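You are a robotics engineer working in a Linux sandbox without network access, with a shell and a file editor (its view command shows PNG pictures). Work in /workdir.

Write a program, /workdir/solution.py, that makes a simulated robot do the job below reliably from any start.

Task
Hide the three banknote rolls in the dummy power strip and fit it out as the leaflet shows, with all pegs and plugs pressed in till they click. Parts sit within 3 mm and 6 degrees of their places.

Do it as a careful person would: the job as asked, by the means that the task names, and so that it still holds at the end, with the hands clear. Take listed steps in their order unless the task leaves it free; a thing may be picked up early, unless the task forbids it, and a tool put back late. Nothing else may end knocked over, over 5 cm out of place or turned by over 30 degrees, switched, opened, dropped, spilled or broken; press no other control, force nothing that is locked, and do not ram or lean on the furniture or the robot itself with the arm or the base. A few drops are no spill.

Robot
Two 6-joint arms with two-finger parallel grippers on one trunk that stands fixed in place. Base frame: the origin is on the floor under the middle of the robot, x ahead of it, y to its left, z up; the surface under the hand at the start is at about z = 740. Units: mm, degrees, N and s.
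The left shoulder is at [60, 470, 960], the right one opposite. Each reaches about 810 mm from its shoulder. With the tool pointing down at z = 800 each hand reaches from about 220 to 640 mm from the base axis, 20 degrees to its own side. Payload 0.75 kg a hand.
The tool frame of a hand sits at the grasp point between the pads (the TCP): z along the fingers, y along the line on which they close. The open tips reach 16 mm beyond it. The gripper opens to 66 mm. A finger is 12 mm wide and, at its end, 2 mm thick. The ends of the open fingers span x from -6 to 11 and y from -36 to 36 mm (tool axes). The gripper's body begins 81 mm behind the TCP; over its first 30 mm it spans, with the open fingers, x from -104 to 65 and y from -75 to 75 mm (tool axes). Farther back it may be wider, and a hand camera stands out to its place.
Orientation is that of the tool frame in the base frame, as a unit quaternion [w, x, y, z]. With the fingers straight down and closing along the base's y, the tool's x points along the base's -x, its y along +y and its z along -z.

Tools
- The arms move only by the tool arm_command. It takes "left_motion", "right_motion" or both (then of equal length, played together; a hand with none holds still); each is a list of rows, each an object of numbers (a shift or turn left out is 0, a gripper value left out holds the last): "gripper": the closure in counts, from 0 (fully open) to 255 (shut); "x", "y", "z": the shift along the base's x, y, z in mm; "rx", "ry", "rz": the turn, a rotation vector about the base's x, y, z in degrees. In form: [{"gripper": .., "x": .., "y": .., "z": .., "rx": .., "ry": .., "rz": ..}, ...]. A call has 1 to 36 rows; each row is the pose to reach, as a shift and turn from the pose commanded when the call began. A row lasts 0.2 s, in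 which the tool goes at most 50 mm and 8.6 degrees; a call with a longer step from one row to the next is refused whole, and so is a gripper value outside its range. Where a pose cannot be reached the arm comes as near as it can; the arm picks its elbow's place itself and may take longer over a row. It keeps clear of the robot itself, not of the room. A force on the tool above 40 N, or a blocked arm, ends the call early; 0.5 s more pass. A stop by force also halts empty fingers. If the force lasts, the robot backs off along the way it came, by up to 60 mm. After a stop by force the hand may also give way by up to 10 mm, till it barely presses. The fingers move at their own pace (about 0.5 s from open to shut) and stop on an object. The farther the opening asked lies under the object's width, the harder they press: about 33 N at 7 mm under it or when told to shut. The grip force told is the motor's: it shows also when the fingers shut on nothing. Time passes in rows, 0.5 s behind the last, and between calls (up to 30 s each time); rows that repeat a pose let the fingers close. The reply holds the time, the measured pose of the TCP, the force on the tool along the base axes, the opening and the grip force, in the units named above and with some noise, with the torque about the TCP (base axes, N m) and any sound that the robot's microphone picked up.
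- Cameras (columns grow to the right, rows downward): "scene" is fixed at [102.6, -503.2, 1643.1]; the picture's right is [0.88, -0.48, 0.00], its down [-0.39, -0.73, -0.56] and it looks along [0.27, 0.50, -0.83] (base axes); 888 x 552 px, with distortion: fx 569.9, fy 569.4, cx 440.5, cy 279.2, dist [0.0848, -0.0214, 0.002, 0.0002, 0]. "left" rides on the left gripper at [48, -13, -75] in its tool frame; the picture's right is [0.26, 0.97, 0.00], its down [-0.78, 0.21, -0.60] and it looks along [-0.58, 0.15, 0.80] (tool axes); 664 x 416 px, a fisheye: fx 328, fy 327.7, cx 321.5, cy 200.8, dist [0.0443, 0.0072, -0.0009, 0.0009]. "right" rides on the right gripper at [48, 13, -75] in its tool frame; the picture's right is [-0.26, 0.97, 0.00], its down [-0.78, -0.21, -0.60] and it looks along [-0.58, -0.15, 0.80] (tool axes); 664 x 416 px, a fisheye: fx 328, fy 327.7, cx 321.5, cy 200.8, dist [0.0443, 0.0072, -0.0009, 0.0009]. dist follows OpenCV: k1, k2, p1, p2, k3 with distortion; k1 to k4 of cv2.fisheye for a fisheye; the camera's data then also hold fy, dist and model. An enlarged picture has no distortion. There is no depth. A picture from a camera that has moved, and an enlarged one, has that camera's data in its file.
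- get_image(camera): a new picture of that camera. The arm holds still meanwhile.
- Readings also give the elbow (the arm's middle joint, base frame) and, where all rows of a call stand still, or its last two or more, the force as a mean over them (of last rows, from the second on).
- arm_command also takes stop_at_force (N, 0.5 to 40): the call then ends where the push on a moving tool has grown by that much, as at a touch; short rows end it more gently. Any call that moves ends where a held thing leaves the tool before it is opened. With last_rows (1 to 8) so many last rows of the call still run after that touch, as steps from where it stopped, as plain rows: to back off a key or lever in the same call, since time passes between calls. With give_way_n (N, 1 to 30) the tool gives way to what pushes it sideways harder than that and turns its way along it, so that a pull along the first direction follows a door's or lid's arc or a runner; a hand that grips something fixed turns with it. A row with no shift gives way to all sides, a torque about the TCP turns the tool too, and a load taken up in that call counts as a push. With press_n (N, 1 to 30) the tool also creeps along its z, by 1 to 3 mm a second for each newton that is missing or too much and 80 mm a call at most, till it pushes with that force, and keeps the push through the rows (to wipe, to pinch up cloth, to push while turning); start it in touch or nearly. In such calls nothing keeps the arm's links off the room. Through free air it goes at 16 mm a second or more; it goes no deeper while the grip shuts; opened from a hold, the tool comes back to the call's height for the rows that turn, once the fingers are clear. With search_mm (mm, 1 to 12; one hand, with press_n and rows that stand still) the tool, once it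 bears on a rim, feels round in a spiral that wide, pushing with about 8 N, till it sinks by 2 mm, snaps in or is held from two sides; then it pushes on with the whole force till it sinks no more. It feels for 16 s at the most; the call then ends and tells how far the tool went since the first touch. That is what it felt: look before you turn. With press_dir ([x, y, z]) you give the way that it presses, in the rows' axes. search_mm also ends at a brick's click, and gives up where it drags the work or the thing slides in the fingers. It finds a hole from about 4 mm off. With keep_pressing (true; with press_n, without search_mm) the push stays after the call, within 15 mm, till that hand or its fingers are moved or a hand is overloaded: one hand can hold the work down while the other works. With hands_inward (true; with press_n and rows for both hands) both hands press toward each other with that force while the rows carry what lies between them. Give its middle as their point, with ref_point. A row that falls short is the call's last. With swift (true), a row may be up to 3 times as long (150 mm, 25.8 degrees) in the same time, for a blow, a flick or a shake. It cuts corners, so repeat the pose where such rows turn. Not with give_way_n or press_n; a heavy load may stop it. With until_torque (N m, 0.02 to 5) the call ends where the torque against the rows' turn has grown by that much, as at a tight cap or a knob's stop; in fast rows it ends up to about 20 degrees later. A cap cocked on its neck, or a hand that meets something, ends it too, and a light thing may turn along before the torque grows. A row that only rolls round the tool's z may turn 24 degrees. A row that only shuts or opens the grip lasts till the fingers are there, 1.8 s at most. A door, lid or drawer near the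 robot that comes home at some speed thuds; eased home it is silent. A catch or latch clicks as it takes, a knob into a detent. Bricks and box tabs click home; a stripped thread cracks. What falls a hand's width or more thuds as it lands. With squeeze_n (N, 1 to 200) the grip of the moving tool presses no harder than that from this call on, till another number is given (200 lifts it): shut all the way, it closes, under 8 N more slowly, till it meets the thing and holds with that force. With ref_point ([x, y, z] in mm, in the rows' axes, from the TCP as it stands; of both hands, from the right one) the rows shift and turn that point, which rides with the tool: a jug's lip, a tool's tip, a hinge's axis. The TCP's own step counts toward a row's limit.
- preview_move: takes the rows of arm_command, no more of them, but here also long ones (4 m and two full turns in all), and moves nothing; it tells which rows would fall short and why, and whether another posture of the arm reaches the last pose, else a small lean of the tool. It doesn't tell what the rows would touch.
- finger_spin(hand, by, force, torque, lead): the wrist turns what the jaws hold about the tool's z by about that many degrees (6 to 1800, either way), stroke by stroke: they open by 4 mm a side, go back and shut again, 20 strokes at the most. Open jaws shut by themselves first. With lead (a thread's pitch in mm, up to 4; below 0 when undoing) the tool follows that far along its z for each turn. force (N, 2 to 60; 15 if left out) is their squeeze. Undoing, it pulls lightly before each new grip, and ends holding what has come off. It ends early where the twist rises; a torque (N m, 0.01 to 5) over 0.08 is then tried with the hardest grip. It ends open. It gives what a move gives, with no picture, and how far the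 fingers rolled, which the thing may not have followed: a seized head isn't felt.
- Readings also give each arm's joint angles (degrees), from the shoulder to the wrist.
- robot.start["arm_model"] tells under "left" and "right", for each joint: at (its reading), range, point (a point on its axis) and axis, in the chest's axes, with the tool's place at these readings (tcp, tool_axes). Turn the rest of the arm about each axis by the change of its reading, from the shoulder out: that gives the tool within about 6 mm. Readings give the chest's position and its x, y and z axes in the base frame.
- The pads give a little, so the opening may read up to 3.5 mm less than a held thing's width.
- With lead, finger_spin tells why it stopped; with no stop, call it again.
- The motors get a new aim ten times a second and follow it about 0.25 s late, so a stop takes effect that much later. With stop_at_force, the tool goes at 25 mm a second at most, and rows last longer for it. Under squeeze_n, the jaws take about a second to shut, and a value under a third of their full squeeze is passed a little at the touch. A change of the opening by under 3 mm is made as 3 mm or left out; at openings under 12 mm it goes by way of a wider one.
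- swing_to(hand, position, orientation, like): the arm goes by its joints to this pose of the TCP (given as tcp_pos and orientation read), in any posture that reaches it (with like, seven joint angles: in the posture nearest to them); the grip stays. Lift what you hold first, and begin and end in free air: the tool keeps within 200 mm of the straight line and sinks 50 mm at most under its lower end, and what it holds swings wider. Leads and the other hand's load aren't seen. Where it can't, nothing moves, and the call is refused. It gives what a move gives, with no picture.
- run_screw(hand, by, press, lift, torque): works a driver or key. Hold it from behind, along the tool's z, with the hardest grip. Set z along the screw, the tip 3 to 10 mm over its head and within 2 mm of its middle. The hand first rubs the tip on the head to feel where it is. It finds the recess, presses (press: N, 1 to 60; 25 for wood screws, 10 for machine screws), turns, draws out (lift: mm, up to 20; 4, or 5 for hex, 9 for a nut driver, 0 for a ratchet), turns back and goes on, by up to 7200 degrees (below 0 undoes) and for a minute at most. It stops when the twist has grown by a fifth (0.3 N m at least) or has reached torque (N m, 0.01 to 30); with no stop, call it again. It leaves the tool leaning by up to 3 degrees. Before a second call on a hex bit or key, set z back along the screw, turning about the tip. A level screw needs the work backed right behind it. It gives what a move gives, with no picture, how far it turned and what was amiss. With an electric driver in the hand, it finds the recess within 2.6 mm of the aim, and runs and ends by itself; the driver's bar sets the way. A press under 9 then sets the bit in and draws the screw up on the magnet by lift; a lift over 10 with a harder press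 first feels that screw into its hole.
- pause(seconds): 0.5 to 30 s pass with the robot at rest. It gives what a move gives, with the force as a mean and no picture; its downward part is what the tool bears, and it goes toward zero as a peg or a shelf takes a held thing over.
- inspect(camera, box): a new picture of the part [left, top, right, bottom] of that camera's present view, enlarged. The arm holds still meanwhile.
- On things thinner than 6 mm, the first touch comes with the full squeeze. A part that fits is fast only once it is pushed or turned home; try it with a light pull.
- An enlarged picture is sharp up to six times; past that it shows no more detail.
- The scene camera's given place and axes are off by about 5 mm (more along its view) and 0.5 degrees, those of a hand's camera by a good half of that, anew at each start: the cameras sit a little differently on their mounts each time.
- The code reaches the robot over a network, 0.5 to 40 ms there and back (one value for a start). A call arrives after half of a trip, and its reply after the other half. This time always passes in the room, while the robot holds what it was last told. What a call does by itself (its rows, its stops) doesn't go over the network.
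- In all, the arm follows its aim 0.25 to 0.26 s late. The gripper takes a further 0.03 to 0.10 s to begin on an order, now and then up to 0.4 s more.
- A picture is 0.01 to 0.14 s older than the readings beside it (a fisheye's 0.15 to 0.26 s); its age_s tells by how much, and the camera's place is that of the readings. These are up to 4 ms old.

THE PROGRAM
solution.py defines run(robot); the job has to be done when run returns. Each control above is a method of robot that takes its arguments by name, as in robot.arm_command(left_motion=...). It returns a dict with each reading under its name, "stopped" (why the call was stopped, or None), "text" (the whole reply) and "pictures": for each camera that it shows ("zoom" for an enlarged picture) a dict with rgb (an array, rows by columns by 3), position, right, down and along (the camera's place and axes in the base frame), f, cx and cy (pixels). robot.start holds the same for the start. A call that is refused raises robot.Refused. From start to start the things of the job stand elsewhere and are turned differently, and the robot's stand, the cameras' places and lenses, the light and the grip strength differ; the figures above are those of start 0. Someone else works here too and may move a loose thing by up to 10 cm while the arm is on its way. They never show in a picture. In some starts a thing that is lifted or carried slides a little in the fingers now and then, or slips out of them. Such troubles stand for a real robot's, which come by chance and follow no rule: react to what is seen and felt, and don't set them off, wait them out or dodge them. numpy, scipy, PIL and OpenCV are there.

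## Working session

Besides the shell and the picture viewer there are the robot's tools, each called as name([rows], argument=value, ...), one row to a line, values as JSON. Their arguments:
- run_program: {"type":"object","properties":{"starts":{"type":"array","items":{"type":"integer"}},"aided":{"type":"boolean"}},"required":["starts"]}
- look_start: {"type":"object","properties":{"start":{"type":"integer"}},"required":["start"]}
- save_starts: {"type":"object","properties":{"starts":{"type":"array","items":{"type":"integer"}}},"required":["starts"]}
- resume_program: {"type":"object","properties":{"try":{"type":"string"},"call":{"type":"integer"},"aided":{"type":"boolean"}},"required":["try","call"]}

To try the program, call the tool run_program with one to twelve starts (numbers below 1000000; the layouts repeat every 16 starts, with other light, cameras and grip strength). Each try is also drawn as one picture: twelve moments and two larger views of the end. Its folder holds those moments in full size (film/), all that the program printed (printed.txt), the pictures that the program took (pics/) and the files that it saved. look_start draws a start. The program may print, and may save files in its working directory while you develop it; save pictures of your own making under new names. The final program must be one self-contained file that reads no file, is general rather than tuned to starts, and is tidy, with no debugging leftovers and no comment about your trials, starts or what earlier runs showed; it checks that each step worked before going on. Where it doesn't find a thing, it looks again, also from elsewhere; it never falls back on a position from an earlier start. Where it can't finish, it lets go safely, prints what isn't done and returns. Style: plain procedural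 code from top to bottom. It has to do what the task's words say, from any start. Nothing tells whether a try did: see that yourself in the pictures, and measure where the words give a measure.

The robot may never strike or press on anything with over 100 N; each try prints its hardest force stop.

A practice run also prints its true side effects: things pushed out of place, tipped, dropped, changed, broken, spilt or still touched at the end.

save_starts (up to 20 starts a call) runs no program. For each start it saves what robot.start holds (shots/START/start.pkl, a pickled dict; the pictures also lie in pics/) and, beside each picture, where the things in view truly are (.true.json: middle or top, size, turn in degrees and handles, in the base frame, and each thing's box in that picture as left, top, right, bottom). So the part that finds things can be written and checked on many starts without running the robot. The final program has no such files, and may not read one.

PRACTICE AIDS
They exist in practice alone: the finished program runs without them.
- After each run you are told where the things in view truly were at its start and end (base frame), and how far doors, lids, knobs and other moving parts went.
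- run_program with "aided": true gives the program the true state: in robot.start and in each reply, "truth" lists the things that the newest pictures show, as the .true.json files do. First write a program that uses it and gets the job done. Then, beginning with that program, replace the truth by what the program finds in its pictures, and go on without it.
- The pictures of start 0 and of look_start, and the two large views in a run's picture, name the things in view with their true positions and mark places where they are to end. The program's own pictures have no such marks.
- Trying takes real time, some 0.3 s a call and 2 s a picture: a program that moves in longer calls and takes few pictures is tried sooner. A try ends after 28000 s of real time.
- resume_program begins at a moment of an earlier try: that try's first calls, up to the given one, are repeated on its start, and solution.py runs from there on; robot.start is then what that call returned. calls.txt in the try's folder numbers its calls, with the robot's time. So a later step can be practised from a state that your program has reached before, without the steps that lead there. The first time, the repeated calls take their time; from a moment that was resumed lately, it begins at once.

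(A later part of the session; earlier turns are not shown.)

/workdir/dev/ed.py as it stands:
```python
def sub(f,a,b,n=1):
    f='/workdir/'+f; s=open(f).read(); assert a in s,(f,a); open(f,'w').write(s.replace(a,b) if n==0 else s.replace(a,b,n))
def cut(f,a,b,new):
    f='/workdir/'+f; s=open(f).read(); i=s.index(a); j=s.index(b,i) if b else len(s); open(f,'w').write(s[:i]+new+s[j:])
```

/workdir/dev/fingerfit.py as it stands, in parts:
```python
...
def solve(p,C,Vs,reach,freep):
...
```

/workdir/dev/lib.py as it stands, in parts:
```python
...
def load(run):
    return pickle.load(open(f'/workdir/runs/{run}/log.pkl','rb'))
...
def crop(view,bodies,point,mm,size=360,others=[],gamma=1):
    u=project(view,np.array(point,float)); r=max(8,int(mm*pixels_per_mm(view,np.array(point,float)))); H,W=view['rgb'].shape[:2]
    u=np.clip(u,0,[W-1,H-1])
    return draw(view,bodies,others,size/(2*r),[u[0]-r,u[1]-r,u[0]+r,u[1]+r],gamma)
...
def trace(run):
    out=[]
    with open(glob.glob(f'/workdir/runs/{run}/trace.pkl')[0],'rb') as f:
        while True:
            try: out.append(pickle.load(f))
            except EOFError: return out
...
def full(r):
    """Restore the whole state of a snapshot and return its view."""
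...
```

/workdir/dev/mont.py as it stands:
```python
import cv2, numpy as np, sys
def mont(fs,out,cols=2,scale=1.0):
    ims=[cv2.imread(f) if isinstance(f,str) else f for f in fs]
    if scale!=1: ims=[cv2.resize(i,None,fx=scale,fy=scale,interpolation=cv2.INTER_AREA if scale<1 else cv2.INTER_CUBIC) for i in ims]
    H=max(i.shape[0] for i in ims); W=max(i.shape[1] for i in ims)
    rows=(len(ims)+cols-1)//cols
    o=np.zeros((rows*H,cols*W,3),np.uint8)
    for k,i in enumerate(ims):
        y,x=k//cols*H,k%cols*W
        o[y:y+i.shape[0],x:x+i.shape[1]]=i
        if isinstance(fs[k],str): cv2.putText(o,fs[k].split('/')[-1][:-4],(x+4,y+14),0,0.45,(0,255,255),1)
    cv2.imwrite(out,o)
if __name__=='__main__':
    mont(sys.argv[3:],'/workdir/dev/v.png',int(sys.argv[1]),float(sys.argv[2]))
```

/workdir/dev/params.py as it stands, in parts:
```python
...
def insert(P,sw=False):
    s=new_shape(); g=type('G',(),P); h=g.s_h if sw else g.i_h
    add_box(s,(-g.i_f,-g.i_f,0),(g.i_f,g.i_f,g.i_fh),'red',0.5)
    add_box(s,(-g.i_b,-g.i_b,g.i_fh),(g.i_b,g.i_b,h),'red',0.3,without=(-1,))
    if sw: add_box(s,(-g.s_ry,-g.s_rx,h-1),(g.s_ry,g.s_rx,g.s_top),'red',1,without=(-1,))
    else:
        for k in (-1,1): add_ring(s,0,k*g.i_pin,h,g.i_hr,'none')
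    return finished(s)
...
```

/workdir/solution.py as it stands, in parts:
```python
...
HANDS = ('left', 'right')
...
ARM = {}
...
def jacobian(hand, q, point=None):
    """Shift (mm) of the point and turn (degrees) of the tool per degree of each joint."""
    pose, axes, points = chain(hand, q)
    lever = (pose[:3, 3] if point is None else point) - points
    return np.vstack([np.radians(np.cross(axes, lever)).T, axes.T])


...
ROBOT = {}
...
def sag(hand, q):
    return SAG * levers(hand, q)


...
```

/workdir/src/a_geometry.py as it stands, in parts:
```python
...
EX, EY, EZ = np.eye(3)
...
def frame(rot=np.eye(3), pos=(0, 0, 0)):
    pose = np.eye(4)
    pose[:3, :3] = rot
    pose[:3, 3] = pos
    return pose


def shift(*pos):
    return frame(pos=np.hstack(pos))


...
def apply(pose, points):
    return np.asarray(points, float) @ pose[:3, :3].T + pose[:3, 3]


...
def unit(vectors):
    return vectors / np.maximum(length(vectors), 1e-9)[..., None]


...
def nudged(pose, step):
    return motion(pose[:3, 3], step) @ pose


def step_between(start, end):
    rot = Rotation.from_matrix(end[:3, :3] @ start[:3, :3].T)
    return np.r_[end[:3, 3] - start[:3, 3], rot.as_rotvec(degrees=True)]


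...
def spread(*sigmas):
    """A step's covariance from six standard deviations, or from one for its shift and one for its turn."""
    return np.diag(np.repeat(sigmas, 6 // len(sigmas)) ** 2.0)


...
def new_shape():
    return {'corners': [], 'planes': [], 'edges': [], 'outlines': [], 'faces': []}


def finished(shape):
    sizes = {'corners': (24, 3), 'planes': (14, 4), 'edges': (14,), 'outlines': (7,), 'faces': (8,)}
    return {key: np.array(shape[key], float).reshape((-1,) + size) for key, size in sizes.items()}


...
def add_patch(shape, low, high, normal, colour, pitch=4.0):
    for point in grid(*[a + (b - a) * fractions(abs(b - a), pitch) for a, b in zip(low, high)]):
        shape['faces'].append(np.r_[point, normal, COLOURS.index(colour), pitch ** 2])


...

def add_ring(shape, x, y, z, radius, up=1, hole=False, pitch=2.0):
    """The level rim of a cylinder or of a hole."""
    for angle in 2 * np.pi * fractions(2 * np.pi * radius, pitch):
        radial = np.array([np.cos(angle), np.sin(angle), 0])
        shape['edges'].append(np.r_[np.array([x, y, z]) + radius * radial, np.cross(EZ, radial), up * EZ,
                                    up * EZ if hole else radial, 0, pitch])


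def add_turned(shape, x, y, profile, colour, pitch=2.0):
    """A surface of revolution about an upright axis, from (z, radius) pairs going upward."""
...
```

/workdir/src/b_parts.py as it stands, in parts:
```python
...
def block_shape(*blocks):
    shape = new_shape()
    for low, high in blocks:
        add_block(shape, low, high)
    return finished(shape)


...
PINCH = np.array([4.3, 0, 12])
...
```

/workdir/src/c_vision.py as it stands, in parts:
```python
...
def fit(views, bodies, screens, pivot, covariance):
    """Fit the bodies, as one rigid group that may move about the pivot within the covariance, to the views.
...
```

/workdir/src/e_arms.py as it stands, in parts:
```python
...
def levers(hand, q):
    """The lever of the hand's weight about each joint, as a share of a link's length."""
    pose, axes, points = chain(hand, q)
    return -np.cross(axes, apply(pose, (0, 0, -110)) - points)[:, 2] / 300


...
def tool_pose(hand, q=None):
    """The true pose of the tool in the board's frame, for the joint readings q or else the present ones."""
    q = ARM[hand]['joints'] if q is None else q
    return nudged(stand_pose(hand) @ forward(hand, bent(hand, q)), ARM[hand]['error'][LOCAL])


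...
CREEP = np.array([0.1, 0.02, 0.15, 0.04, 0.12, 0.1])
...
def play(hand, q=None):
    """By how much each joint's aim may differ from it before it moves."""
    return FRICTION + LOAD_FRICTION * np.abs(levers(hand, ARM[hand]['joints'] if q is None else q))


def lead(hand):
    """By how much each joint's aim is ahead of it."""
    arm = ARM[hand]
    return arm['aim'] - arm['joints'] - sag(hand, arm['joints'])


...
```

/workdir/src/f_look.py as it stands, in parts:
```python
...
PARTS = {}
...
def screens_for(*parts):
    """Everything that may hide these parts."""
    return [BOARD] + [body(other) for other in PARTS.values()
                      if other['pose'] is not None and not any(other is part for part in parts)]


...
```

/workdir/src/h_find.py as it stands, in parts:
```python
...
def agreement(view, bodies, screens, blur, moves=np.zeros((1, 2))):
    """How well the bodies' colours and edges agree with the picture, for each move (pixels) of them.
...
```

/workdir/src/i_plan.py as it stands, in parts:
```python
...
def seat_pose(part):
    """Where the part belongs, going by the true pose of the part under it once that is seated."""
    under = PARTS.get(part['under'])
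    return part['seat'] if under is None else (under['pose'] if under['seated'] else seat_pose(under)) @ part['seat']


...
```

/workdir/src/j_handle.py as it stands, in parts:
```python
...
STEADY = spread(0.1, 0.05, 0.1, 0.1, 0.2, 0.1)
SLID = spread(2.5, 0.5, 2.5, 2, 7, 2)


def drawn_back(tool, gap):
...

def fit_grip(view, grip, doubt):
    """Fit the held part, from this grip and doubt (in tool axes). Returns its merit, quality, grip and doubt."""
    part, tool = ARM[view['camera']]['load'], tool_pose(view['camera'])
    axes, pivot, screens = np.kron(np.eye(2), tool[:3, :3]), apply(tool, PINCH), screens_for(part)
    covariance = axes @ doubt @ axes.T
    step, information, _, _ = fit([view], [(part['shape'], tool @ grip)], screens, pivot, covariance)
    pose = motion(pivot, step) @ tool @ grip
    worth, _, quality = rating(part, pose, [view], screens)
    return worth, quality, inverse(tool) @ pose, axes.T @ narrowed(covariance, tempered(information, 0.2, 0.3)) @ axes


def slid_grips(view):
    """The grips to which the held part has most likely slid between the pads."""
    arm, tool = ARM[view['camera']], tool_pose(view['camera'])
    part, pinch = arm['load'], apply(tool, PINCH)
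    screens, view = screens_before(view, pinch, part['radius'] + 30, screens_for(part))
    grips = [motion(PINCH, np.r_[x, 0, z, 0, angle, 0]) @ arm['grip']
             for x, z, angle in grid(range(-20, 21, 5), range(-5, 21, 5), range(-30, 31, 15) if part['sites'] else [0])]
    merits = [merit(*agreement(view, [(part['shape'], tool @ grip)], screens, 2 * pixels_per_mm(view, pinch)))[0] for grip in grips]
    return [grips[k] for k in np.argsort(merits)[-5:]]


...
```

View /workdir/dev/v.png

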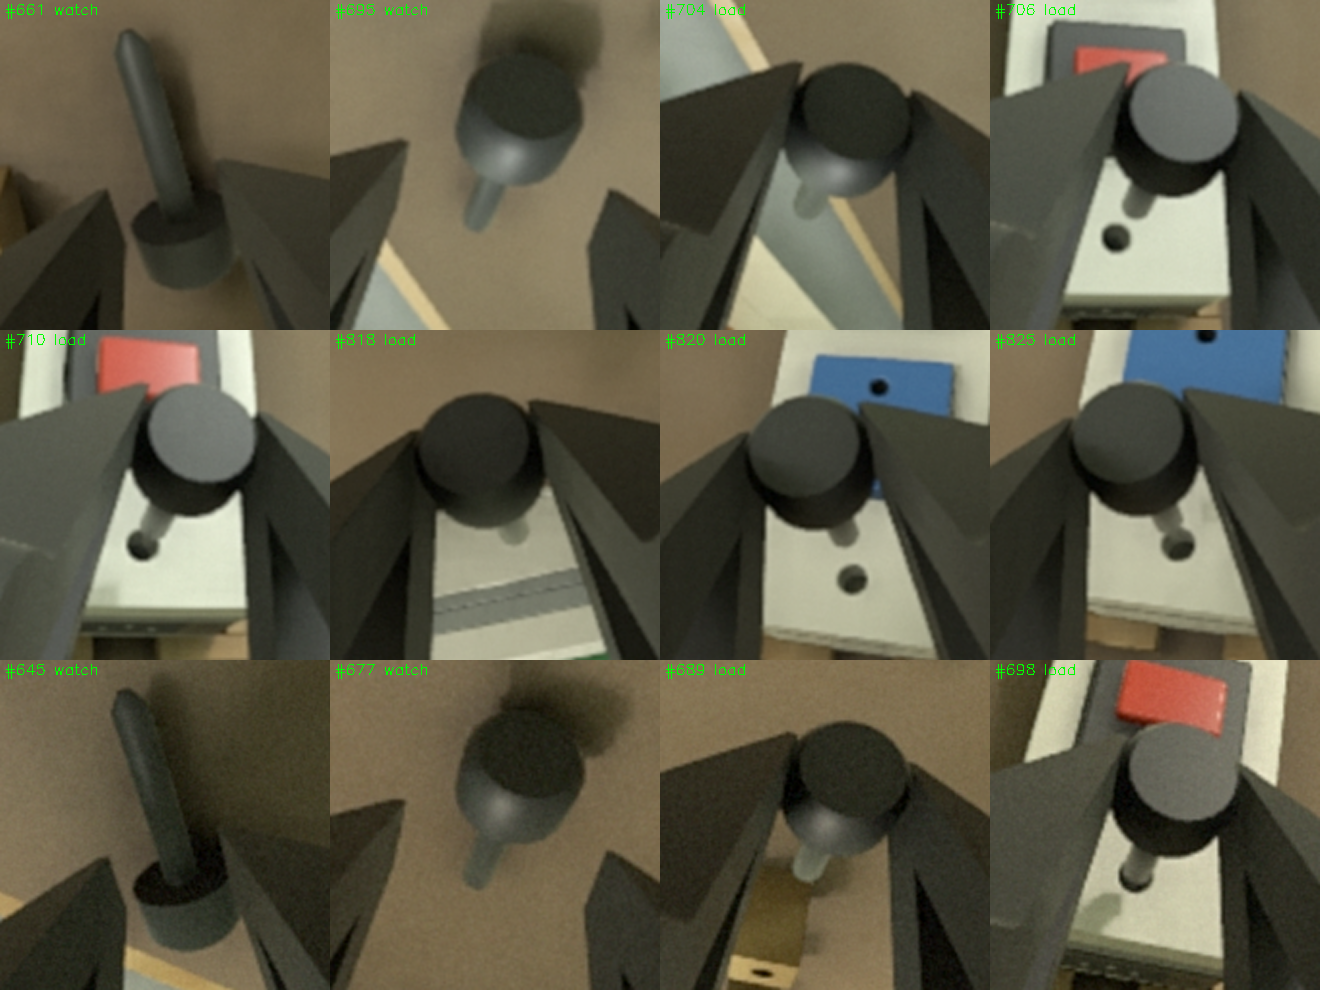

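```bash
cd /workdir && for r in runs/024_start* runs/023_start*; do echo $r $(stat -c %y $r/solution.py | cut -c12-19) $(stat -c %y $r/pics/002_left.png | cut -c12-19) $(stat -c %y $r/log.txt | cut -c12-19); done; cat > /tmp/k.py <<'EOF'
import sys; sys.path.insert(0,'/workdir/dev')
from lib import *
rows,st=pickle.load(open('/workdir/runs/021_start1/rows.pkl','rb'))
for h in HANDS: ARM[h]=st['arms'][h]
ROBOT.update(st['robot'])
h='left'; X=[];Y=[]
for r in rows:
    if isinstance(r['tag'][0],str) and r['tag'][0]!='free' or (r['tag'][0]!='free' and r['tag'][2]): continue
    J=jacobian(h,r['q']); tau=np.degrees(J[:3]).T@r['w'][:3]+J[3:].T@r['w'][3:]
    X.append(r['aim']-r['q']-sag(h,r['q'])); Y.append(-tau/1000)
X=np.array(X);Y=np.array(Y)
for j in range(6):
    p=np.polyfit(X[:,j],Y[:,j],1); print(j,'k',np.degrees(p[0]),'b',p[1],'res',np.std(Y[:,j]-np.polyval(p,X[:,j])),'range',X[:,j].min(),X[:,j].max())
print(np.c_[X,Y][20:36])
print(rows[-1]['text'])
EOF
python /tmp/k.py
```

```text
runs/024_start0 16:17:06 00:00:00 16:19:36
runs/024_start1 16:17:06 00:00:00 16:19:18
runs/024_start2 16:17:06 00:00:00 16:19:38
runs/024_start3 16:17:06 00:00:00 16:19:54
runs/023_start10 15:42:08 00:00:00 15:44:49
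runs/023_start11 15:42:08 00:00:00 15:44:38
runs/023_start12 15:41:54 00:00:00 15:44:01
runs/023_start13 15:41:54 00:00:00 15:44:37
runs/023_start14 15:42:07 00:00:00 15:44:47
runs/023_start15 15:41:54 00:00:00 15:44:25
runs/023_start8 15:41:53 00:00:00 15:44:44
runs/023_start9 15:42:08 00:00:00 15:44:45
0 k 42.3480057295821 b 0.03774996554629363 res 0.6534070919799381 range -0.41589557508830666 0.45548139580671787
1 k 235.6127068480505 b -1.0746144815492849 res 2.147814105824389 range -0.9561252107638605 5.009639456964907
2 k 256.54555500734654 b 1.2633276002957354 res 1.895532146568436 range -1.039595779902636 2.096256378085963
3 k 0.8849789742101669 b -0.05436314796536762 res 0.1492087352634006 range -1.0808821130415818 4.435901752529755
4 k 77.33179075289083 b -0.15866070957968062 res 1.1285877081598852 range -0.3519359760108758 1.9191333554914252
5 k 1.642045920222583 b -0.022722610498323356 res 0.13357143626413162 range -4.455458571518044 1.102736307852453
[[ 0.1   0.65 -0.89 -0.18  0.33  0.42 -0.19 -1.62 -3.86 -0.05 -2.28 -0.02]
 [-0.07  0.71 -0.6   0.28  0.47  0.07 -0.21  0.48  0.25  0.01 -0.18  0.04]
 [ 0.27  0.94 -0.77  0.12  0.55 -0.12  0.29  1.11  1.13  0.01  0.29 -0.01]
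 [-0.09  1.59 -1.01 -0.06  0.04  0.03 -0.27 -0.53 -4.31 -0.09 -2.99 -0.02]
 [ 0.15  2.62  1.   -0.11  0.5  -0.95  2.03 14.02  6.96 -0.23  1.24 -0.4 ]
 [ 0.13  4.05  2.09 -0.48  0.81 -1.16  1.93 20.59 11.81 -0.39  2.65 -0.41]
 [ 0.06  2.71  0.69  0.48  1.19 -1.08  1.46 11.08  5.76 -0.22  1.41 -0.34]
 [-0.08  4.14  1.37  0.48  1.53 -1.3   1.36 16.63  9.63 -0.25  2.68 -0.31]
 [-0.13  5.01  2.1   0.02  1.92 -0.76  1.17 22.04 13.76 -0.44  4.01 -0.36]
 [-0.3   2.44  0.77 -1.08  0.99 -0.17 -0.12 10.93  5.85 -0.46  1.42 -0.32]
 [-0.41  4.04  1.01 -0.37  1.12 -0.96 -0.07 17.49  7.37 -0.67  0.9  -0.49]
 [-0.09 -0.9   0.13  1.01 -0.05 -1.01  0.3  -2.71  0.76  0.05  0.25  0.05]
 [-0.08 -0.88 -0.17 -0.05 -0.18  0.15 -1.32 -3.1  -1.69  0.05 -0.62  0.05]
 [ 0.05 -0.91  0.5   2.46 -0.18 -2.13  0.97 -2.51  1.77 -0.06  0.84 -0.06]
 [ 0.19 -0.85 -0.16 -0.94  0.07  1.1  -0.43 -2.67 -0.93  0.08 -0.3   0.07]
 [-0.05 -0.65  0.47  4.44 -0.14 -4.46  0.61 -2.27  1.13 -0.02  0.6  -0.02]]
clock: 203.6
left_tcp_pos: [364.5, 61.2, 829.4]
left_orientation: [0.286, 0.476, 0.819, -0.148]
left_ft_force: [0.9, -1.2, -3.8]
left_mean force: [3.76, -3.64, -3.6]
left_moment: [-0.19, -0.23, 0.11]
left_grip_width: 14.3
left_grasp_force: 0.0
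left_joint angles: [52.0, 25.4, 0.0, 111.2, 28.6, 7.0, -35.6]
left_elbow: [172.1, 326.0, 1206.0]
right_tcp_pos: [340.8, -341.0, 1098.6]
right_orientation: [0.081, -0.216, 0.973, 0.014]
right_ft_force: [-0.5, 0.2, 0.6]
right_mean force: [-0.06, 0.0, -0.02]
right_moment: [0.0, 0.0, 0.02]
right_grip_width: 65.9
right_grasp_force: 0.0
right_joint angles: [24.9, -15.3, 0.0, 99.5, -0.4, 86.5, -0.2]
right_elbow: [40.0, -479.2, 1264.9]
left joints allow a turn about the tool's z of: [140.0, -220.0]
chest position: [0.2, -0.3, 960.1]
chest axes: [[1.0, 0.0, 0.0], [0.0, 1.0, 0.0], [0.0, 0.0, 1.0]]
stops so far: 4, the hardest at 47 N
```

```bash
cd /workdir && cat > /tmp/k.py <<'EOF'
import sys; sys.path.insert(0,'/workdir/dev')
from lib import *
import matplotlib; matplotlib.use('Agg'); import matplotlib.pyplot as plt
fig,ax=plt.subplots(3,6,figsize=(16,8))
for run,c in (('026_start0','r'),('026_start1','b')):
    X=[];Y=[];L=[]
    f=open('/workdir/runs/%s/trace.pkl'%run,'rb')
    for i in range(330):
        r=pickle.load(f)
        if r['view'] is None: continue
        h=r['view']['camera']; a=r['arms'][h]; ARM[h]=a
        if r['tag']=='load': continue
        J=jacobian(h,a['joints']); tau=np.degrees(J[:3]).T@a['wrench'][:3]+J[3:].T@a['wrench'][3:]
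        X.append(lead(h)); Y.append(-tau/1000); L.append(levers(h,a['joints']))
    X,Y,L=map(np.array,(X,Y,L))
    for j in range(6):
        ax[0,j].plot(X[:,j],Y[:,j],c+'.',ms=3); ax[1,j].plot(L[:,j],Y[:,j],c+'.',ms=3); ax[2,j].hist(Y[:,j],40,color=c,alpha=.5)
plt.tight_layout(); plt.savefig('/workdir/dev/v.png',dpi=80)
EOF
python /tmp/k.py 2>&1 | tail -3
```

```text
    import matplotlib; matplotlib.use('Agg'); import matplotlib.pyplot as plt
    ^^^^^^^^^^^^^^^^^
ModuleNotFoundError: No module named 'matplotlib'
```

```bash
cd /workdir && cat > dev/plot.py <<'EOF'
import cv2, numpy as np
def panel(series,title='',W=220,H=220):
    im=np.full((H,W,3),255,np.uint8); xs=np.hstack([s[0] for s in series]); ys=np.hstack([s[1] for s in series])
    x0,x1=np.percentile(xs,[.5,99.5]); y0,y1=np.percentile(ys,[.5,99.5]); x1+=1e-6; y1+=1e-6
    P=lambda x,y:(int(10+(x-x0)/(x1-x0)*(W-20)),int(H-22-(y-y0)/(y1-y0)*(H-42)))
    cv2.line(im,P(0,y0),P(0,y1),(200,200,200)); cv2.line(im,P(x0,0),P(x1,0),(200,200,200))
    for (x,y),c in zip(series,[(0,0,255),(255,0,0),(0,150,0),(0,0,0),(200,0,200),(0,160,220)]*4):
        for a,b in zip(x,y): cv2.circle(im,P(a,b),1,c,-1)
    cv2.putText(im,'%s y %.2f..%.2f'%(title,y0,y1),(2,12),0,.4,(0,0,0)); cv2.putText(im,'x %.2f..%.2f'%(x0,x1),(2,H-5),0,.4,(0,0,0)); cv2.rectangle(im,(0,0),(W-1,H-1),(0,0,0)); return im
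def save(rows): cv2.imwrite('/workdir/dev/v.png',np.vstack([np.hstack(r) for r in rows]))
EOF
cat > /tmp/k.py <<'EOF'
import sys; sys.path.insert(0,'/workdir/dev')
from lib import *
from plot import *
D=[]
for run in ('026_start0','026_start1'):
    X=[];Y=[];L=[]
    f=open('/workdir/runs/%s/trace.pkl'%run,'rb')
    for i in range(330):
        r=pickle.load(f)
        if r['view'] is None: continue
        h=r['view']['camera']; a=r['arms'][h]; ARM[h]=a
        if r['tag']=='load': continue
        J=jacobian(h,a['joints']); tau=np.degrees(J[:3]).T@a['wrench'][:3]+J[3:].T@a['wrench'][3:]
        X.append(lead(h)); Y.append(-tau/1000); L.append(levers(h,a['joints']))
    D.append(list(map(np.array,(X,Y,L))))
save([[panel([(X[:,j],Y[:,j]) for X,Y,L in D],'lead%d'%j) for j in range(6)],[panel([(L[:,j],Y[:,j]) for X,Y,L in D],'lever%d'%j) for j in range(6)]])
EOF
python /tmp/k.py 2>&1 | tail -3
```

```text
(no output)
```

View /workdir/dev/v.png

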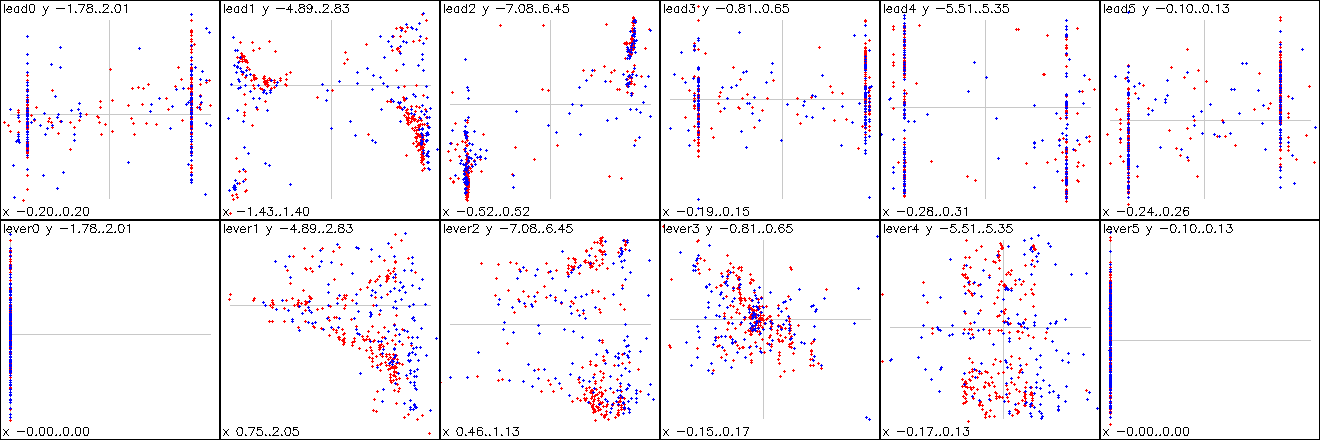

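```bash
cd /workdir && cat > /tmp/k.py <<'EOF'
import sys; sys.path.insert(0,'/workdir/dev')
from lib import *
D=[]
for run in ('026_start0','026_start1'):
    f=open('/workdir/runs/%s/trace.pkl'%run,'rb')
    for i in range(420):
        r=pickle.load(f)
        if r['view'] is None or r['tag']!='at': continue
        h=r['view']['camera']; a=r['arms'][h]; ARM[h]=a
        s=lead(h)/play(h)/(1-CREEP)
        if np.abs(np.abs(s)-1).max()>.15: continue
        J=jacobian(h,a['joints']); J[:3]=np.degrees(J[:3])/1000
        D.append((J,np.sign(s),np.abs(levers(h,a['joints'])),a['wrench']*[1,1,1,.001,.001,.001],levers(h,a['joints']),run[-1]+h[0]))
pickle.dump(D,open('/tmp/D.pkl','wb')); print(len(D))
EOF
python /tmp/k.py; cat > /tmp/k2.py <<'EOF'
import pickle,numpy as np
np.set_printoptions(suppress=True,precision=2,linewidth=200)
D=pickle.load(open('/tmp/D.pkl','rb'))
def T(s,l,sl): # torque basis: 6 frictions, 2 load frictions, 2 gravity errors
    B=np.zeros((6,10)); B[range(6),range(6)]=s; B[1,6]=s[1]*l[1]; B[2,7]=s[2]*l[2]; B[1,8]=sl[1]; B[2,9]=sl[2]; return -B
H={'pinv':lambda J:np.linalg.pinv(J[:3].T),'first3':lambda J:np.c_[np.linalg.inv(J[:3,:3].T),np.zeros((3,3))],'exact':lambda J:np.linalg.inv(J.T)[:3]}
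for lam in (.01,.03,.05,.1,.2): H['damp%g'%lam]=lambda J,lam=lam:np.linalg.solve(J@J.T+lam**2*np.eye(6),J)[:3]
for n,A in H.items():
    X=np.vstack([A(J)@T(s,l,sl) for J,s,l,w,sl,_ in D]); y=np.hstack([d[3][:3] for d in D]); p=np.linalg.lstsq(X,y,rcond=None)[0]
    print('F',n,p,'res',np.std(y-X@p).round(2),np.median(np.abs(y-X@p)).round(2),np.std(y).round(2))
H={'pinv':lambda J:np.linalg.pinv(J[3:].T),'last3':lambda J:np.c_[np.zeros((3,3)),np.linalg.inv(J[3:,3:].T)],'exact':lambda J:np.linalg.inv(J.T)[3:]}
for lam in (.01,.03,.05,.1,.2): H['damp%g'%lam]=lambda J,lam=lam:np.linalg.solve(J@J.T+lam**2*np.eye(6),J)[3:]
for n,A in H.items():
    X=np.vstack([A(J)@T(s,l,sl) for J,s,l,w,sl,_ in D]); y=np.hstack([d[3][3:] for d in D]); p=np.linalg.lstsq(X,y,rcond=None)[0]
    print('M',n,p,'res',np.std(y-X@p).round(3),np.std(y).round(3))
EOF
python /tmp/k2.py
```

```text
279
F pinv [ 0.3   1.25 -8.04  0.08 -0.15 -0.   -0.06 16.4  -0.41 -0.77] res 3.19 1.54 11.02
F first3 [ 0.24  0.51 -1.05 -0.    0.   -0.   -0.22  5.25 -0.5  -0.56] res 3.65 2.15 11.02
F exact [ 0.24  1.33  4.64 -0.17  0.18  0.02  0.88 -3.5  -0.46 -0.29] res 1.73 0.86 11.02
F damp0.01 [ 0.24  1.28  4.6  -0.17  0.18  0.02  0.92 -3.45 -0.47 -0.3 ] res 1.73 0.85 11.02
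F damp0.03 [ 0.24  0.91  4.29 -0.13  0.21  0.03  1.2  -2.97 -0.5  -0.35] res 1.69 0.81 11.02
F damp0.05 [ 0.25  0.38  3.55 -0.1   0.26  0.05  1.6  -1.88 -0.56 -0.44] res 1.73 0.77 11.02
F damp0.1 [ 0.27 -0.64 -0.56 -0.05  0.4   0.06  2.41  3.85 -0.69 -0.74] res 2.28 1.06 11.02
F damp0.2 [  0.34  -0.88 -15.99  -0.04   0.5    0.08   2.91  25.41  -0.88  -1.62] res 3.25 1.67 11.02
M pinv [-0.   -1.07 -2.13  0.07  0.54  0.05  0.73  2.32  0.74 -1.23] res 0.128 0.182
M last3 [0.   0.   0.   0.06 0.21 0.03 0.   0.   0.   0.  ] res 0.132 0.182
M exact [-0.   -0.23  0.53  0.06  0.11  0.02  0.15 -0.53  0.07  0.05] res 0.135 0.182
M damp0.01 [-0.   -0.24  0.54  0.06  0.12  0.02  0.15 -0.54  0.07  0.06] res 0.135 0.182
M damp0.03 [-0.   -0.24  0.57  0.06  0.12  0.02  0.16 -0.57  0.07  0.06] res 0.134 0.182
M damp0.05 [-0.   -0.25  0.64  0.06  0.13  0.02  0.16 -0.64  0.09  0.08] res 0.133 0.182
M damp0.1 [-0.01 -0.25  0.97  0.05  0.17  0.02  0.16 -0.96  0.18  0.21] res 0.131 0.182
M damp0.2 [-0.01 -0.2   2.86  0.06  0.24  0.02  0.11 -2.91  0.22  0.86] res 0.127 0.182
```

```bash
cd /workdir && cat >> /tmp/k2.py <<'EOF'
import sys; sys.path.insert(0,'/workdir/dev')
from plot import *
lam=.03; A=lambda J:np.linalg.solve(J@J.T+lam**2*np.eye(6),J)
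X=np.vstack([A(J)[:3]@T(s,l,sl) for J,s,l,w,sl,_ in D]); y=np.hstack([d[3][:3] for d in D]); p=np.linalg.lstsq(X,y,rcond=None)[0]
P=np.array([A(J)@T(s,l,sl)@p for J,s,l,w,sl,_ in D]); W=np.array([d[3] for d in D]); G=np.array([d[5] for d in D])
TW=np.array([d[0][3:].T@d[3][3:] for d in D]); S=np.array([d[1] for d in D])
gs=sorted(set(G))
save([[panel([(P[G==g,j],W[G==g,j]) for g in gs],'w%d'%j) for j in range(6)],[panel([(S[G==g,j]+np.random.randn((G==g).sum())*.1,TW[G==g,j]) for g in gs],'axis%d'%j) for j in range(6)]])
EOF
python /tmp/k2.py >/dev/null
```

```text
(no output)
```

View /workdir/dev/v.png

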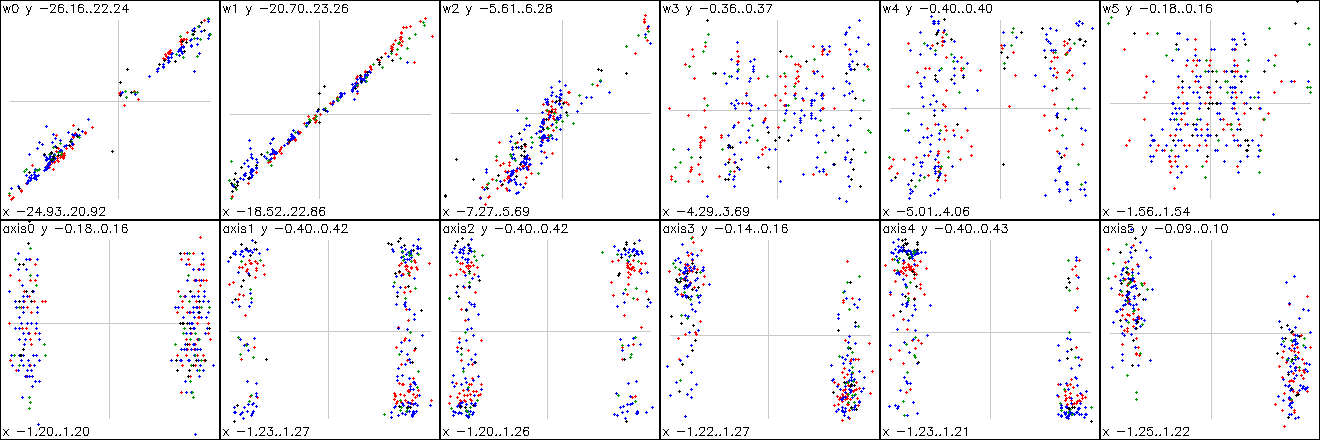

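```bash
cd /workdir && cat > /tmp/e.py <<'EOF'
import sys; sys.path.insert(0,'/workdir/dev')
from ed import *
J='src/j_handle.py'
sub(J,'''def fit_grip(view, grip, doubt):''','''def load_screens(view):
    """What hides the held part, and the line of sight to a peg's hole, which looks like the peg's tip."""
    part = ARM[view['camera']]['load']
    hole = seat_pose(part)[:3, 3]
    sight = unit(view['pose'][:3, 3] - hole)
    across = unit(np.cross(sight, EX))
    return screens_for(part) + [(SIGHT_LINE, frame(np.c_[across, np.cross(sight, across), sight], hole))] * part['name'].endswith('peg')


def fit_grip(view, grip, doubt):''')
sub(J,"apply(tool, PINCH), screens_for(part)\n","apply(tool, PINCH), load_screens(view)\n")
sub(J,"part['radius'] + 30, screens_for(part))","part['radius'] + 30, load_screens(view))")
sub(J,"SLID = spread(2.5, 0.5, 2.5, 2, 7, 2)\n","SLID = spread(2.5, 0.5, 2.5, 2, 7, 2)\nSIGHT_LINE = block_shape(((-4.2, -4.2, 0), (4.2, 4.2, 80)))\n")
EOF
python /tmp/e.py; cat > dev/gr.py <<'EOF'
from lib import *
import lib
lib.say=lambda *a:None
R=[r for r in trace(sys.argv[1]) if r['tag']=='load' and sys.argv[2] in r['name']]
lo,hi=eval(sys.argv[3]); prev=None
for r in R:
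    if not lo<=r['call']<=hi: continue
    v=full(r); h=r['hand']; a=ARM[h]
    if prev is not None and r['call']-prev['call']<14:
        g,d=prev['keep']
        a['grip']=g; st=fit_grip(v,g,d+STEADY); sl=max((fit_grip(v,x,SLID) for x in [g]+slid_grips(v)),key=lambda f:f[0])
        print(r['call'],'steady %.0f %.2f slid %.0f %.2f'%(st[0],st[1],sl[0],sl[1]),step_between(shift(-PINCH)@g,shift(-PINCH)@st[2]),step_between(shift(-PINCH)@g,shift(-PINCH)@sl[2]))
        r['keep']=st[2:]
    else: r['keep']=a['grip'],a['grip doubt']
    prev=r
EOF
cd dev; python gr.py 026_start0 peg "(700,1060)"
```

```text
706 steady 411 0.75 slid 515 0.83 [-0.    0.04  0.16 -0.12  0.48 -0.18] [ -0.45  -0.28  -0.37   0.52 -11.12   1.01]
710 steady 341 0.74 slid 457 0.88 [-0.03  0.01  0.06 -0.03  0.09 -0.04] [ -0.63  -0.03   0.16  -0.02 -10.17  -0.04]
714 steady 478 0.84 slid 493 0.71 [-0.01  0.04  0.04 -0.06  0.25 -0.1 ] [ -0.6   -0.15  -0.22   0.88 -11.5    1.48]
719 steady 481 0.85 slid 524 0.86 [ 0.    0.03  0.04 -0.05  0.21 -0.07] [-0.57 -0.12  0.08  0.93 -8.23  1.37]
723 steady 451 0.87 slid 522 0.90 [-0.   -0.    0.02  0.    0.06 -0.01] [ -0.68  -0.07  -0.07   0.2  -11.85   0.37]
734 steady 425 0.94 slid 463 0.96 [-0.01 -0.01  0.02 -0.    0.   -0.  ] [ -0.72   0.07  -0.13   0.02 -12.24  -0.01]
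786 steady 670 0.85 slid 674 0.86 [ 0.08 -0.06 -0.12 -0.06  0.08  0.05] [ 0.3  -0.02 -0.65 -0.02  0.03  0.09]
789 steady 637 0.82 slid 653 0.83 [ 0.04  0.03 -0.06  0.05  0.1  -0.06] [ 0.54  0.11 -1.28  0.24  0.24 -0.2 ]
793 steady 656 0.85 slid 705 0.84 [ 0.05  0.08 -0.08  0.09  0.16  0.04] [ 0.5   0.28 -1.22  0.45  0.14  0.07]
820 steady 416 0.79 slid 537 0.91 [-0.05 -0.02  0.1   0.05  0.32  0.06] [ -0.83   0.17   0.2   -0.56 -11.69  -0.83]
825 steady 327 0.79 slid 431 0.98 [-0.04  0.    0.04  0.01  0.1   0.  ] [ -0.89  -0.03   0.36  -0.09 -12.08  -0.12]
829 steady 417 0.78 slid 521 0.80 [-0.06 -0.03  0.09 -0.02 -0.15 -0.  ] [ -1.02   0.13   0.59  -1.08 -11.91  -1.52]
834 steady 429 0.80 slid 515 0.91 [-0.03 -0.02  0.06 -0.01  0.22  0.01] [ -0.89   0.12   0.28  -0.89 -12.08  -1.27]
837 steady 406 0.83 slid 456 0.91 [-0.01 -0.01  0.05 -0.    0.09  0.  ] [ -0.84   0.06   0.26  -0.27 -12.26  -0.41]
919 steady 319 0.79 slid 404 0.83 [-0.01  0.03 -0.1  -0.31  0.13 -0.07] [ 1.39 -0.01 -1.24  0.21 19.43  0.02]
924 steady 257 0.83 slid 258 0.56 [ 0.01 -0.    0.02 -0.09  0.33 -0.01] [-4.    0.17 -5.12 -0.04 23.69 -0.3 ]
927 steady 279 0.84 slid 281 0.70 [ 0.05  0.02 -0.03 -0.09  0.22 -0.02] [ 1.09 -0.23  0.15 -0.56 19.14  0.32]
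1010 steady 919 0.97 slid 1004 1.03 [ 0.04 -0.04  0.14  0.02  0.41  0.08] [-0.1  -0.11  1.4   0.24  4.91  0.4 ]
1015 steady 934 0.97 slid 1008 1.04 [ 0.03 -0.    0.13  0.    0.48  0.07] [-0.18 -0.07  1.36  0.18  4.56  0.36]
1019 steady 936 0.98 slid 1013 1.04 [ 0.01 -0.02  0.12  0.02  0.48  0.07] [-0.1  -0.04  1.    0.14  4.21  0.3 ]
1049 steady 466 0.82 slid 548 0.93 [-0.03 -0.01  0.09 -0.06  0.21 -0.05] [ -0.52   0.18  -0.37  -0.52 -11.55  -0.93]
1052 steady 372 0.82 slid 448 0.95 [-0.04 -0.02  0.02 -0.02  0.04 -0.  ] [ -0.37   0.02  -0.52   0.06 -12.13   0.09]
1055 steady 368 0.86 slid 423 0.96 [-0.04 -0.01  0.03 -0.03 -0.06 -0.02] [ -0.56  -0.02  -0.21  -0.07 -11.97  -0.1 ]
```

```bash
cd /workdir/dev && cat > /tmp/g.py <<'EOF'
import sys; sys.path.insert(0,'/workdir/dev')
from lib import *
R={r['call']:r for r in trace('026_start0') if r['call']<1100}
ims=[]
for c0,c in ((704,706),(818,820),(1046,1049)):
    g=R[c0]['arms'][R[c0]['hand']]['grip']; v=full(R[c]); h=R[c]['hand']; a=ARM[h]; a['grip']=g; p=a['load']; T=tool_pose(h)
    sl=max((fit_grip(v,x,SLID) for x in [g]+slid_grips(v)),key=lambda f:f[0])
    for gg in (g,sl[2]):
        ims.append(cv2.resize(crop(v,[(p['shape'],T@gg)],apply(T@g,(0,0,-3)),20,440,gamma=.6),(440,440)))
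mont([ims[i] for i in (0,2,4,1,3,5)],'v.png',3,1)
EOF
python /tmp/g.py
```

```text
(no output)
```

View /workdir/dev/v.png

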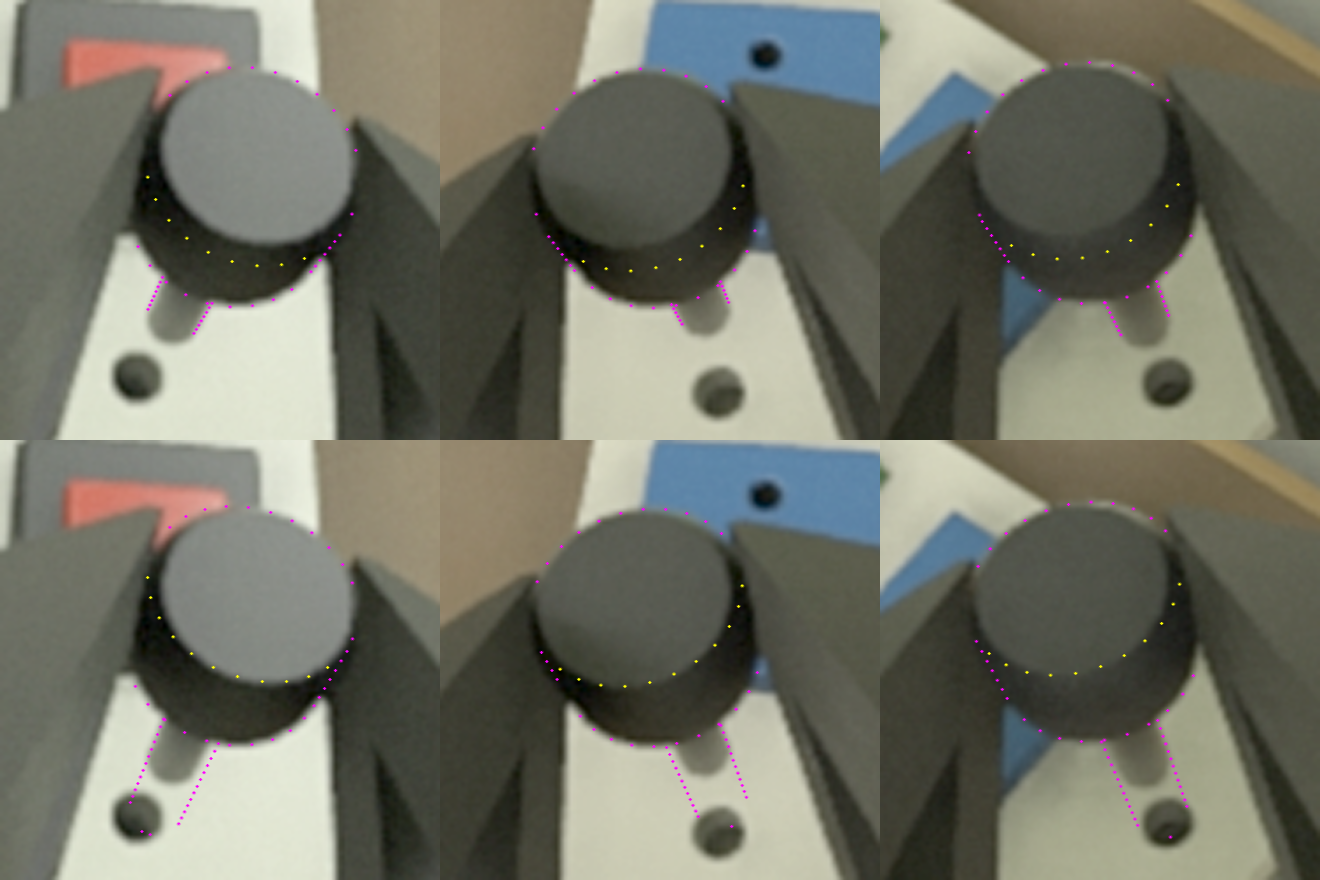

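```bash
cd /workdir/dev && cat > /tmp/g.py <<'EOF'
import sys; sys.path.insert(0,'/workdir/dev')
from lib import *
def peg(rt,dz,R=8.9,H=10,rs=2.9,cone=3,rtip=1,L=34.6):
    shape = new_shape()
    add_turned(shape, 0, 0, [(-L, rtip), (cone-L, rs), (0, rs)], 'black', 1.5)
    add_turned(shape, 0, 0, [(0, R), (H-dz, R), (H, rt)], 'black', 1.5)
    add_ring(shape, 0, 0, -L, rtip, -1, pitch=1)
    add_ring(shape, 0, 0, cone-L, rs, -1, pitch=1)
    add_ring(shape, 0, 0, 0, R-.1, -1)
    add_ring(shape, 0, 0, H, rt)
    add_patch(shape, (-5, -5, H), (5, 5, H), EZ, 'black')
    return finished(shape)
S=[]
for run,lim in (('026_start0',1060),('026_start1',800)):
    f=open('/workdir/runs/%s/trace.pkl'%run,'rb'); prev=None
    while True:
        r=pickle.load(f)
        if r['call']>lim: break
        if 'peg' in r.get('name','') and r['view'] is not None:
            v=full(r); p=PARTS[r['name']]; pose=p['pose']
            if run[-1]=='0' and (710<=r['call']<=767 or 825<=r['call']<=1000 or r['call']>1050): continue
            if run[-1]=='1' and r['tag']=='watch' and pose[2,3]>40: continue
            S.append((v,pose,screens_for(p),r['call']))
print(len(S))
def score(**k):
    sh=peg(**k); part=dict(PARTS['left peg'],shape=sh); t=0
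    for v,pose,sc,_ in S:
        st=fit([v],[(sh,pose)],sc,pose[:3,3],spread(.7,2))[0]
        c,a,e,o=agreement(v,[(sh,nudged(pose,st))],sc,1.0); t+=e
    return t/len(S)
k=dict(rt=7.6,dz=1.3,R=8.9,H=10,rs=2.9,cone=3,rtip=1,L=34.6); best=score(**k); print(score(rt=8.8,dz=.1),best)
for d in (.4,.2):
  for key in k:
    for s in (1,-1):
        while True:
            k2=dict(k); k2[key]+=s*d
            if k2[key]<=0.05: break
            x=score(**k2)
            if x>best+.001: best,k=x,k2
            else: break
  print(best,{a:round(b,2) for a,b in k.items()})
sh=peg(**k); ims=[]
for v,pose,sc,c in S[::max(1,len(S)//12)][:12]:
    pose=nudged(pose,fit([v],[(sh,pose)],sc,pose[:3,3],spread(.7,2))[0])
    ims.append(cv2.resize(crop(v,[(sh,pose)],apply(pose,(0,0,-8)),25,330,gamma=.6),(330,330)))
mont(ims,'v.png',4,1)
EOF
OMP_NUM_THREADS=1 python /tmp/g.py
```

```text
52
[0.62] [0.61]
[0.67] {'rt': 7.6, 'dz': 0.1, 'R': 9.3, 'H': 10.8, 'rs': 2.9, 'cone': 3.4, 'rtip': 1, 'L': 34.2}
[0.69] {'rt': 7.6, 'dz': 0.1, 'R': 9.1, 'H': 10.8, 'rs': 2.9, 'cone': 3.4, 'rtip': 1, 'L': 34.2}
```

View /workdir/dev/v.png

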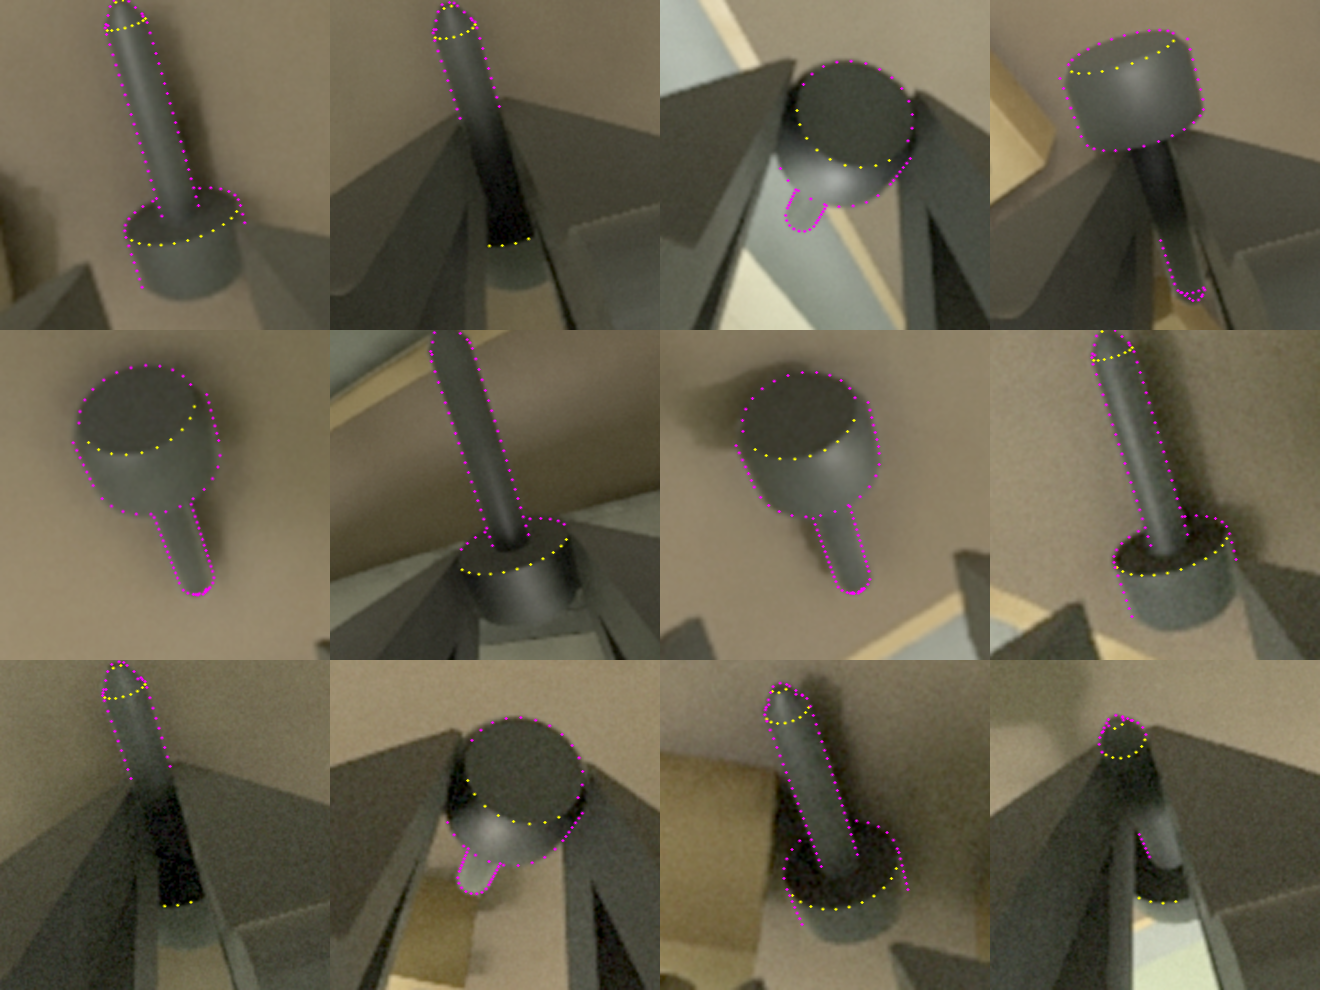

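```bash
cd /workdir/dev && cat > /tmp/e.py <<'EOF'
import sys; sys.path.insert(0,'/workdir/dev')
from ed import *
sub('src/a_geometry.py','''def add_ring(shape, x, y, z, radius, up=1, hole=False, pitch=2.0):
    """The level rim of a cylinder or of a hole."""''','''def add_ring(shape, x, y, z, radius, up=1, hole=False, pitch=2.0, rounding=0.0):
    """The level rim of a cylinder or of a hole."""''')
sub('src/a_geometry.py','''np.r_[np.array([x, y, z]) + radius * radial, np.cross(EZ, radial), up * EZ,
                                    up * EZ if hole else radial, 0, pitch])''','''np.r_[np.array([x, y, z - up * rounding]) + (radius - rounding) * radial, np.cross(EZ, radial),
                                    up * EZ, up * EZ if hole else radial, rounding, pitch])''')
s=open('/tmp/g.py').read()
s=s.replace("add_ring(shape, 0, 0, cone-L, rs, -1, pitch=1)","add_ring(shape, 0, 0, cone-L-1.2, rs, -1, pitch=1, rounding=1.6); add_ring(shape,0,0,H-dz+sh,R,rounding=1.6)").replace("def peg(rt,dz,","def peg(rt,dz,sh=.9,")
s=s.replace("add_ring(shape, 0, 0, H, rt)","add_ring(shape, 0, 0, H, rt); shape['edges']=[e for e in shape['edges'] if not (abs(e[2]-H)<1e-6 and 0)]")
s=s.replace("k=dict(rt=7.6,dz=1.3,R=8.9,H=10,rs=2.9,cone=3,rtip=1,L=34.6)","k=dict(rt=7.5,dz=1.5,sh=.9,R=9,H=11,rs=2.9,cone=3.4,rtip=1,L=34.1)")
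open('/tmp/g.py','w').write(s)
EOF
python /tmp/e.py; OMP_NUM_THREADS=1 python /tmp/g.py; python - <<'EOF'
import json,glob
for t in json.load(open(glob.glob('/workdir/shots/0/pics/*scene.true.json')[0]))['things']: print(t['name'],t.get('size'),end='; ')
EOF
```

```text
52
[0.66] [0.71]
[0.72] {'rt': 7.5, 'dz': 1.9, 'sh': 0.9, 'R': 9, 'H': 11, 'rs': 2.9, 'cone': 3.4, 'rtip': 1, 'L': 34.1}
[0.72] {'rt': 7.5, 'dz': 1.9, 'sh': 0.9, 'R': 9, 'H': 11, 'rs': 2.9, 'cone': 3.4, 'rtip': 1, 'L': 34.1}
blue banknote roll [22.0, 22.0, 65.0]; blue banknote roll [22.0, 22.0, 65.0]; blue banknote roll [22.0, 22.0, 65.0]; socket deck [324.0, 58.0, 16.0]; switch insert [42.0, 42.0, 28.0]; red socket insert [42.0, 42.0, 24.0]; yellow socket insert [42.0, 42.0, 24.0]; green socket insert [42.0, 42.0, 24.0]; blue socket insert [42.0, 42.0, 24.0]; face frame [324.0, 58.0, 12.0]; locking peg [18.0, 18.0, 45.0]; locking peg [18.0, 18.0, 45.0]; phone charger [36.0, 26.0, 61.0]; mains adaptor [42.0, 32.0, 67.0]; night light [40.0, 40.0, 61.0]; mosquito repeller [40.0, 40.0, 49.0]; 
```

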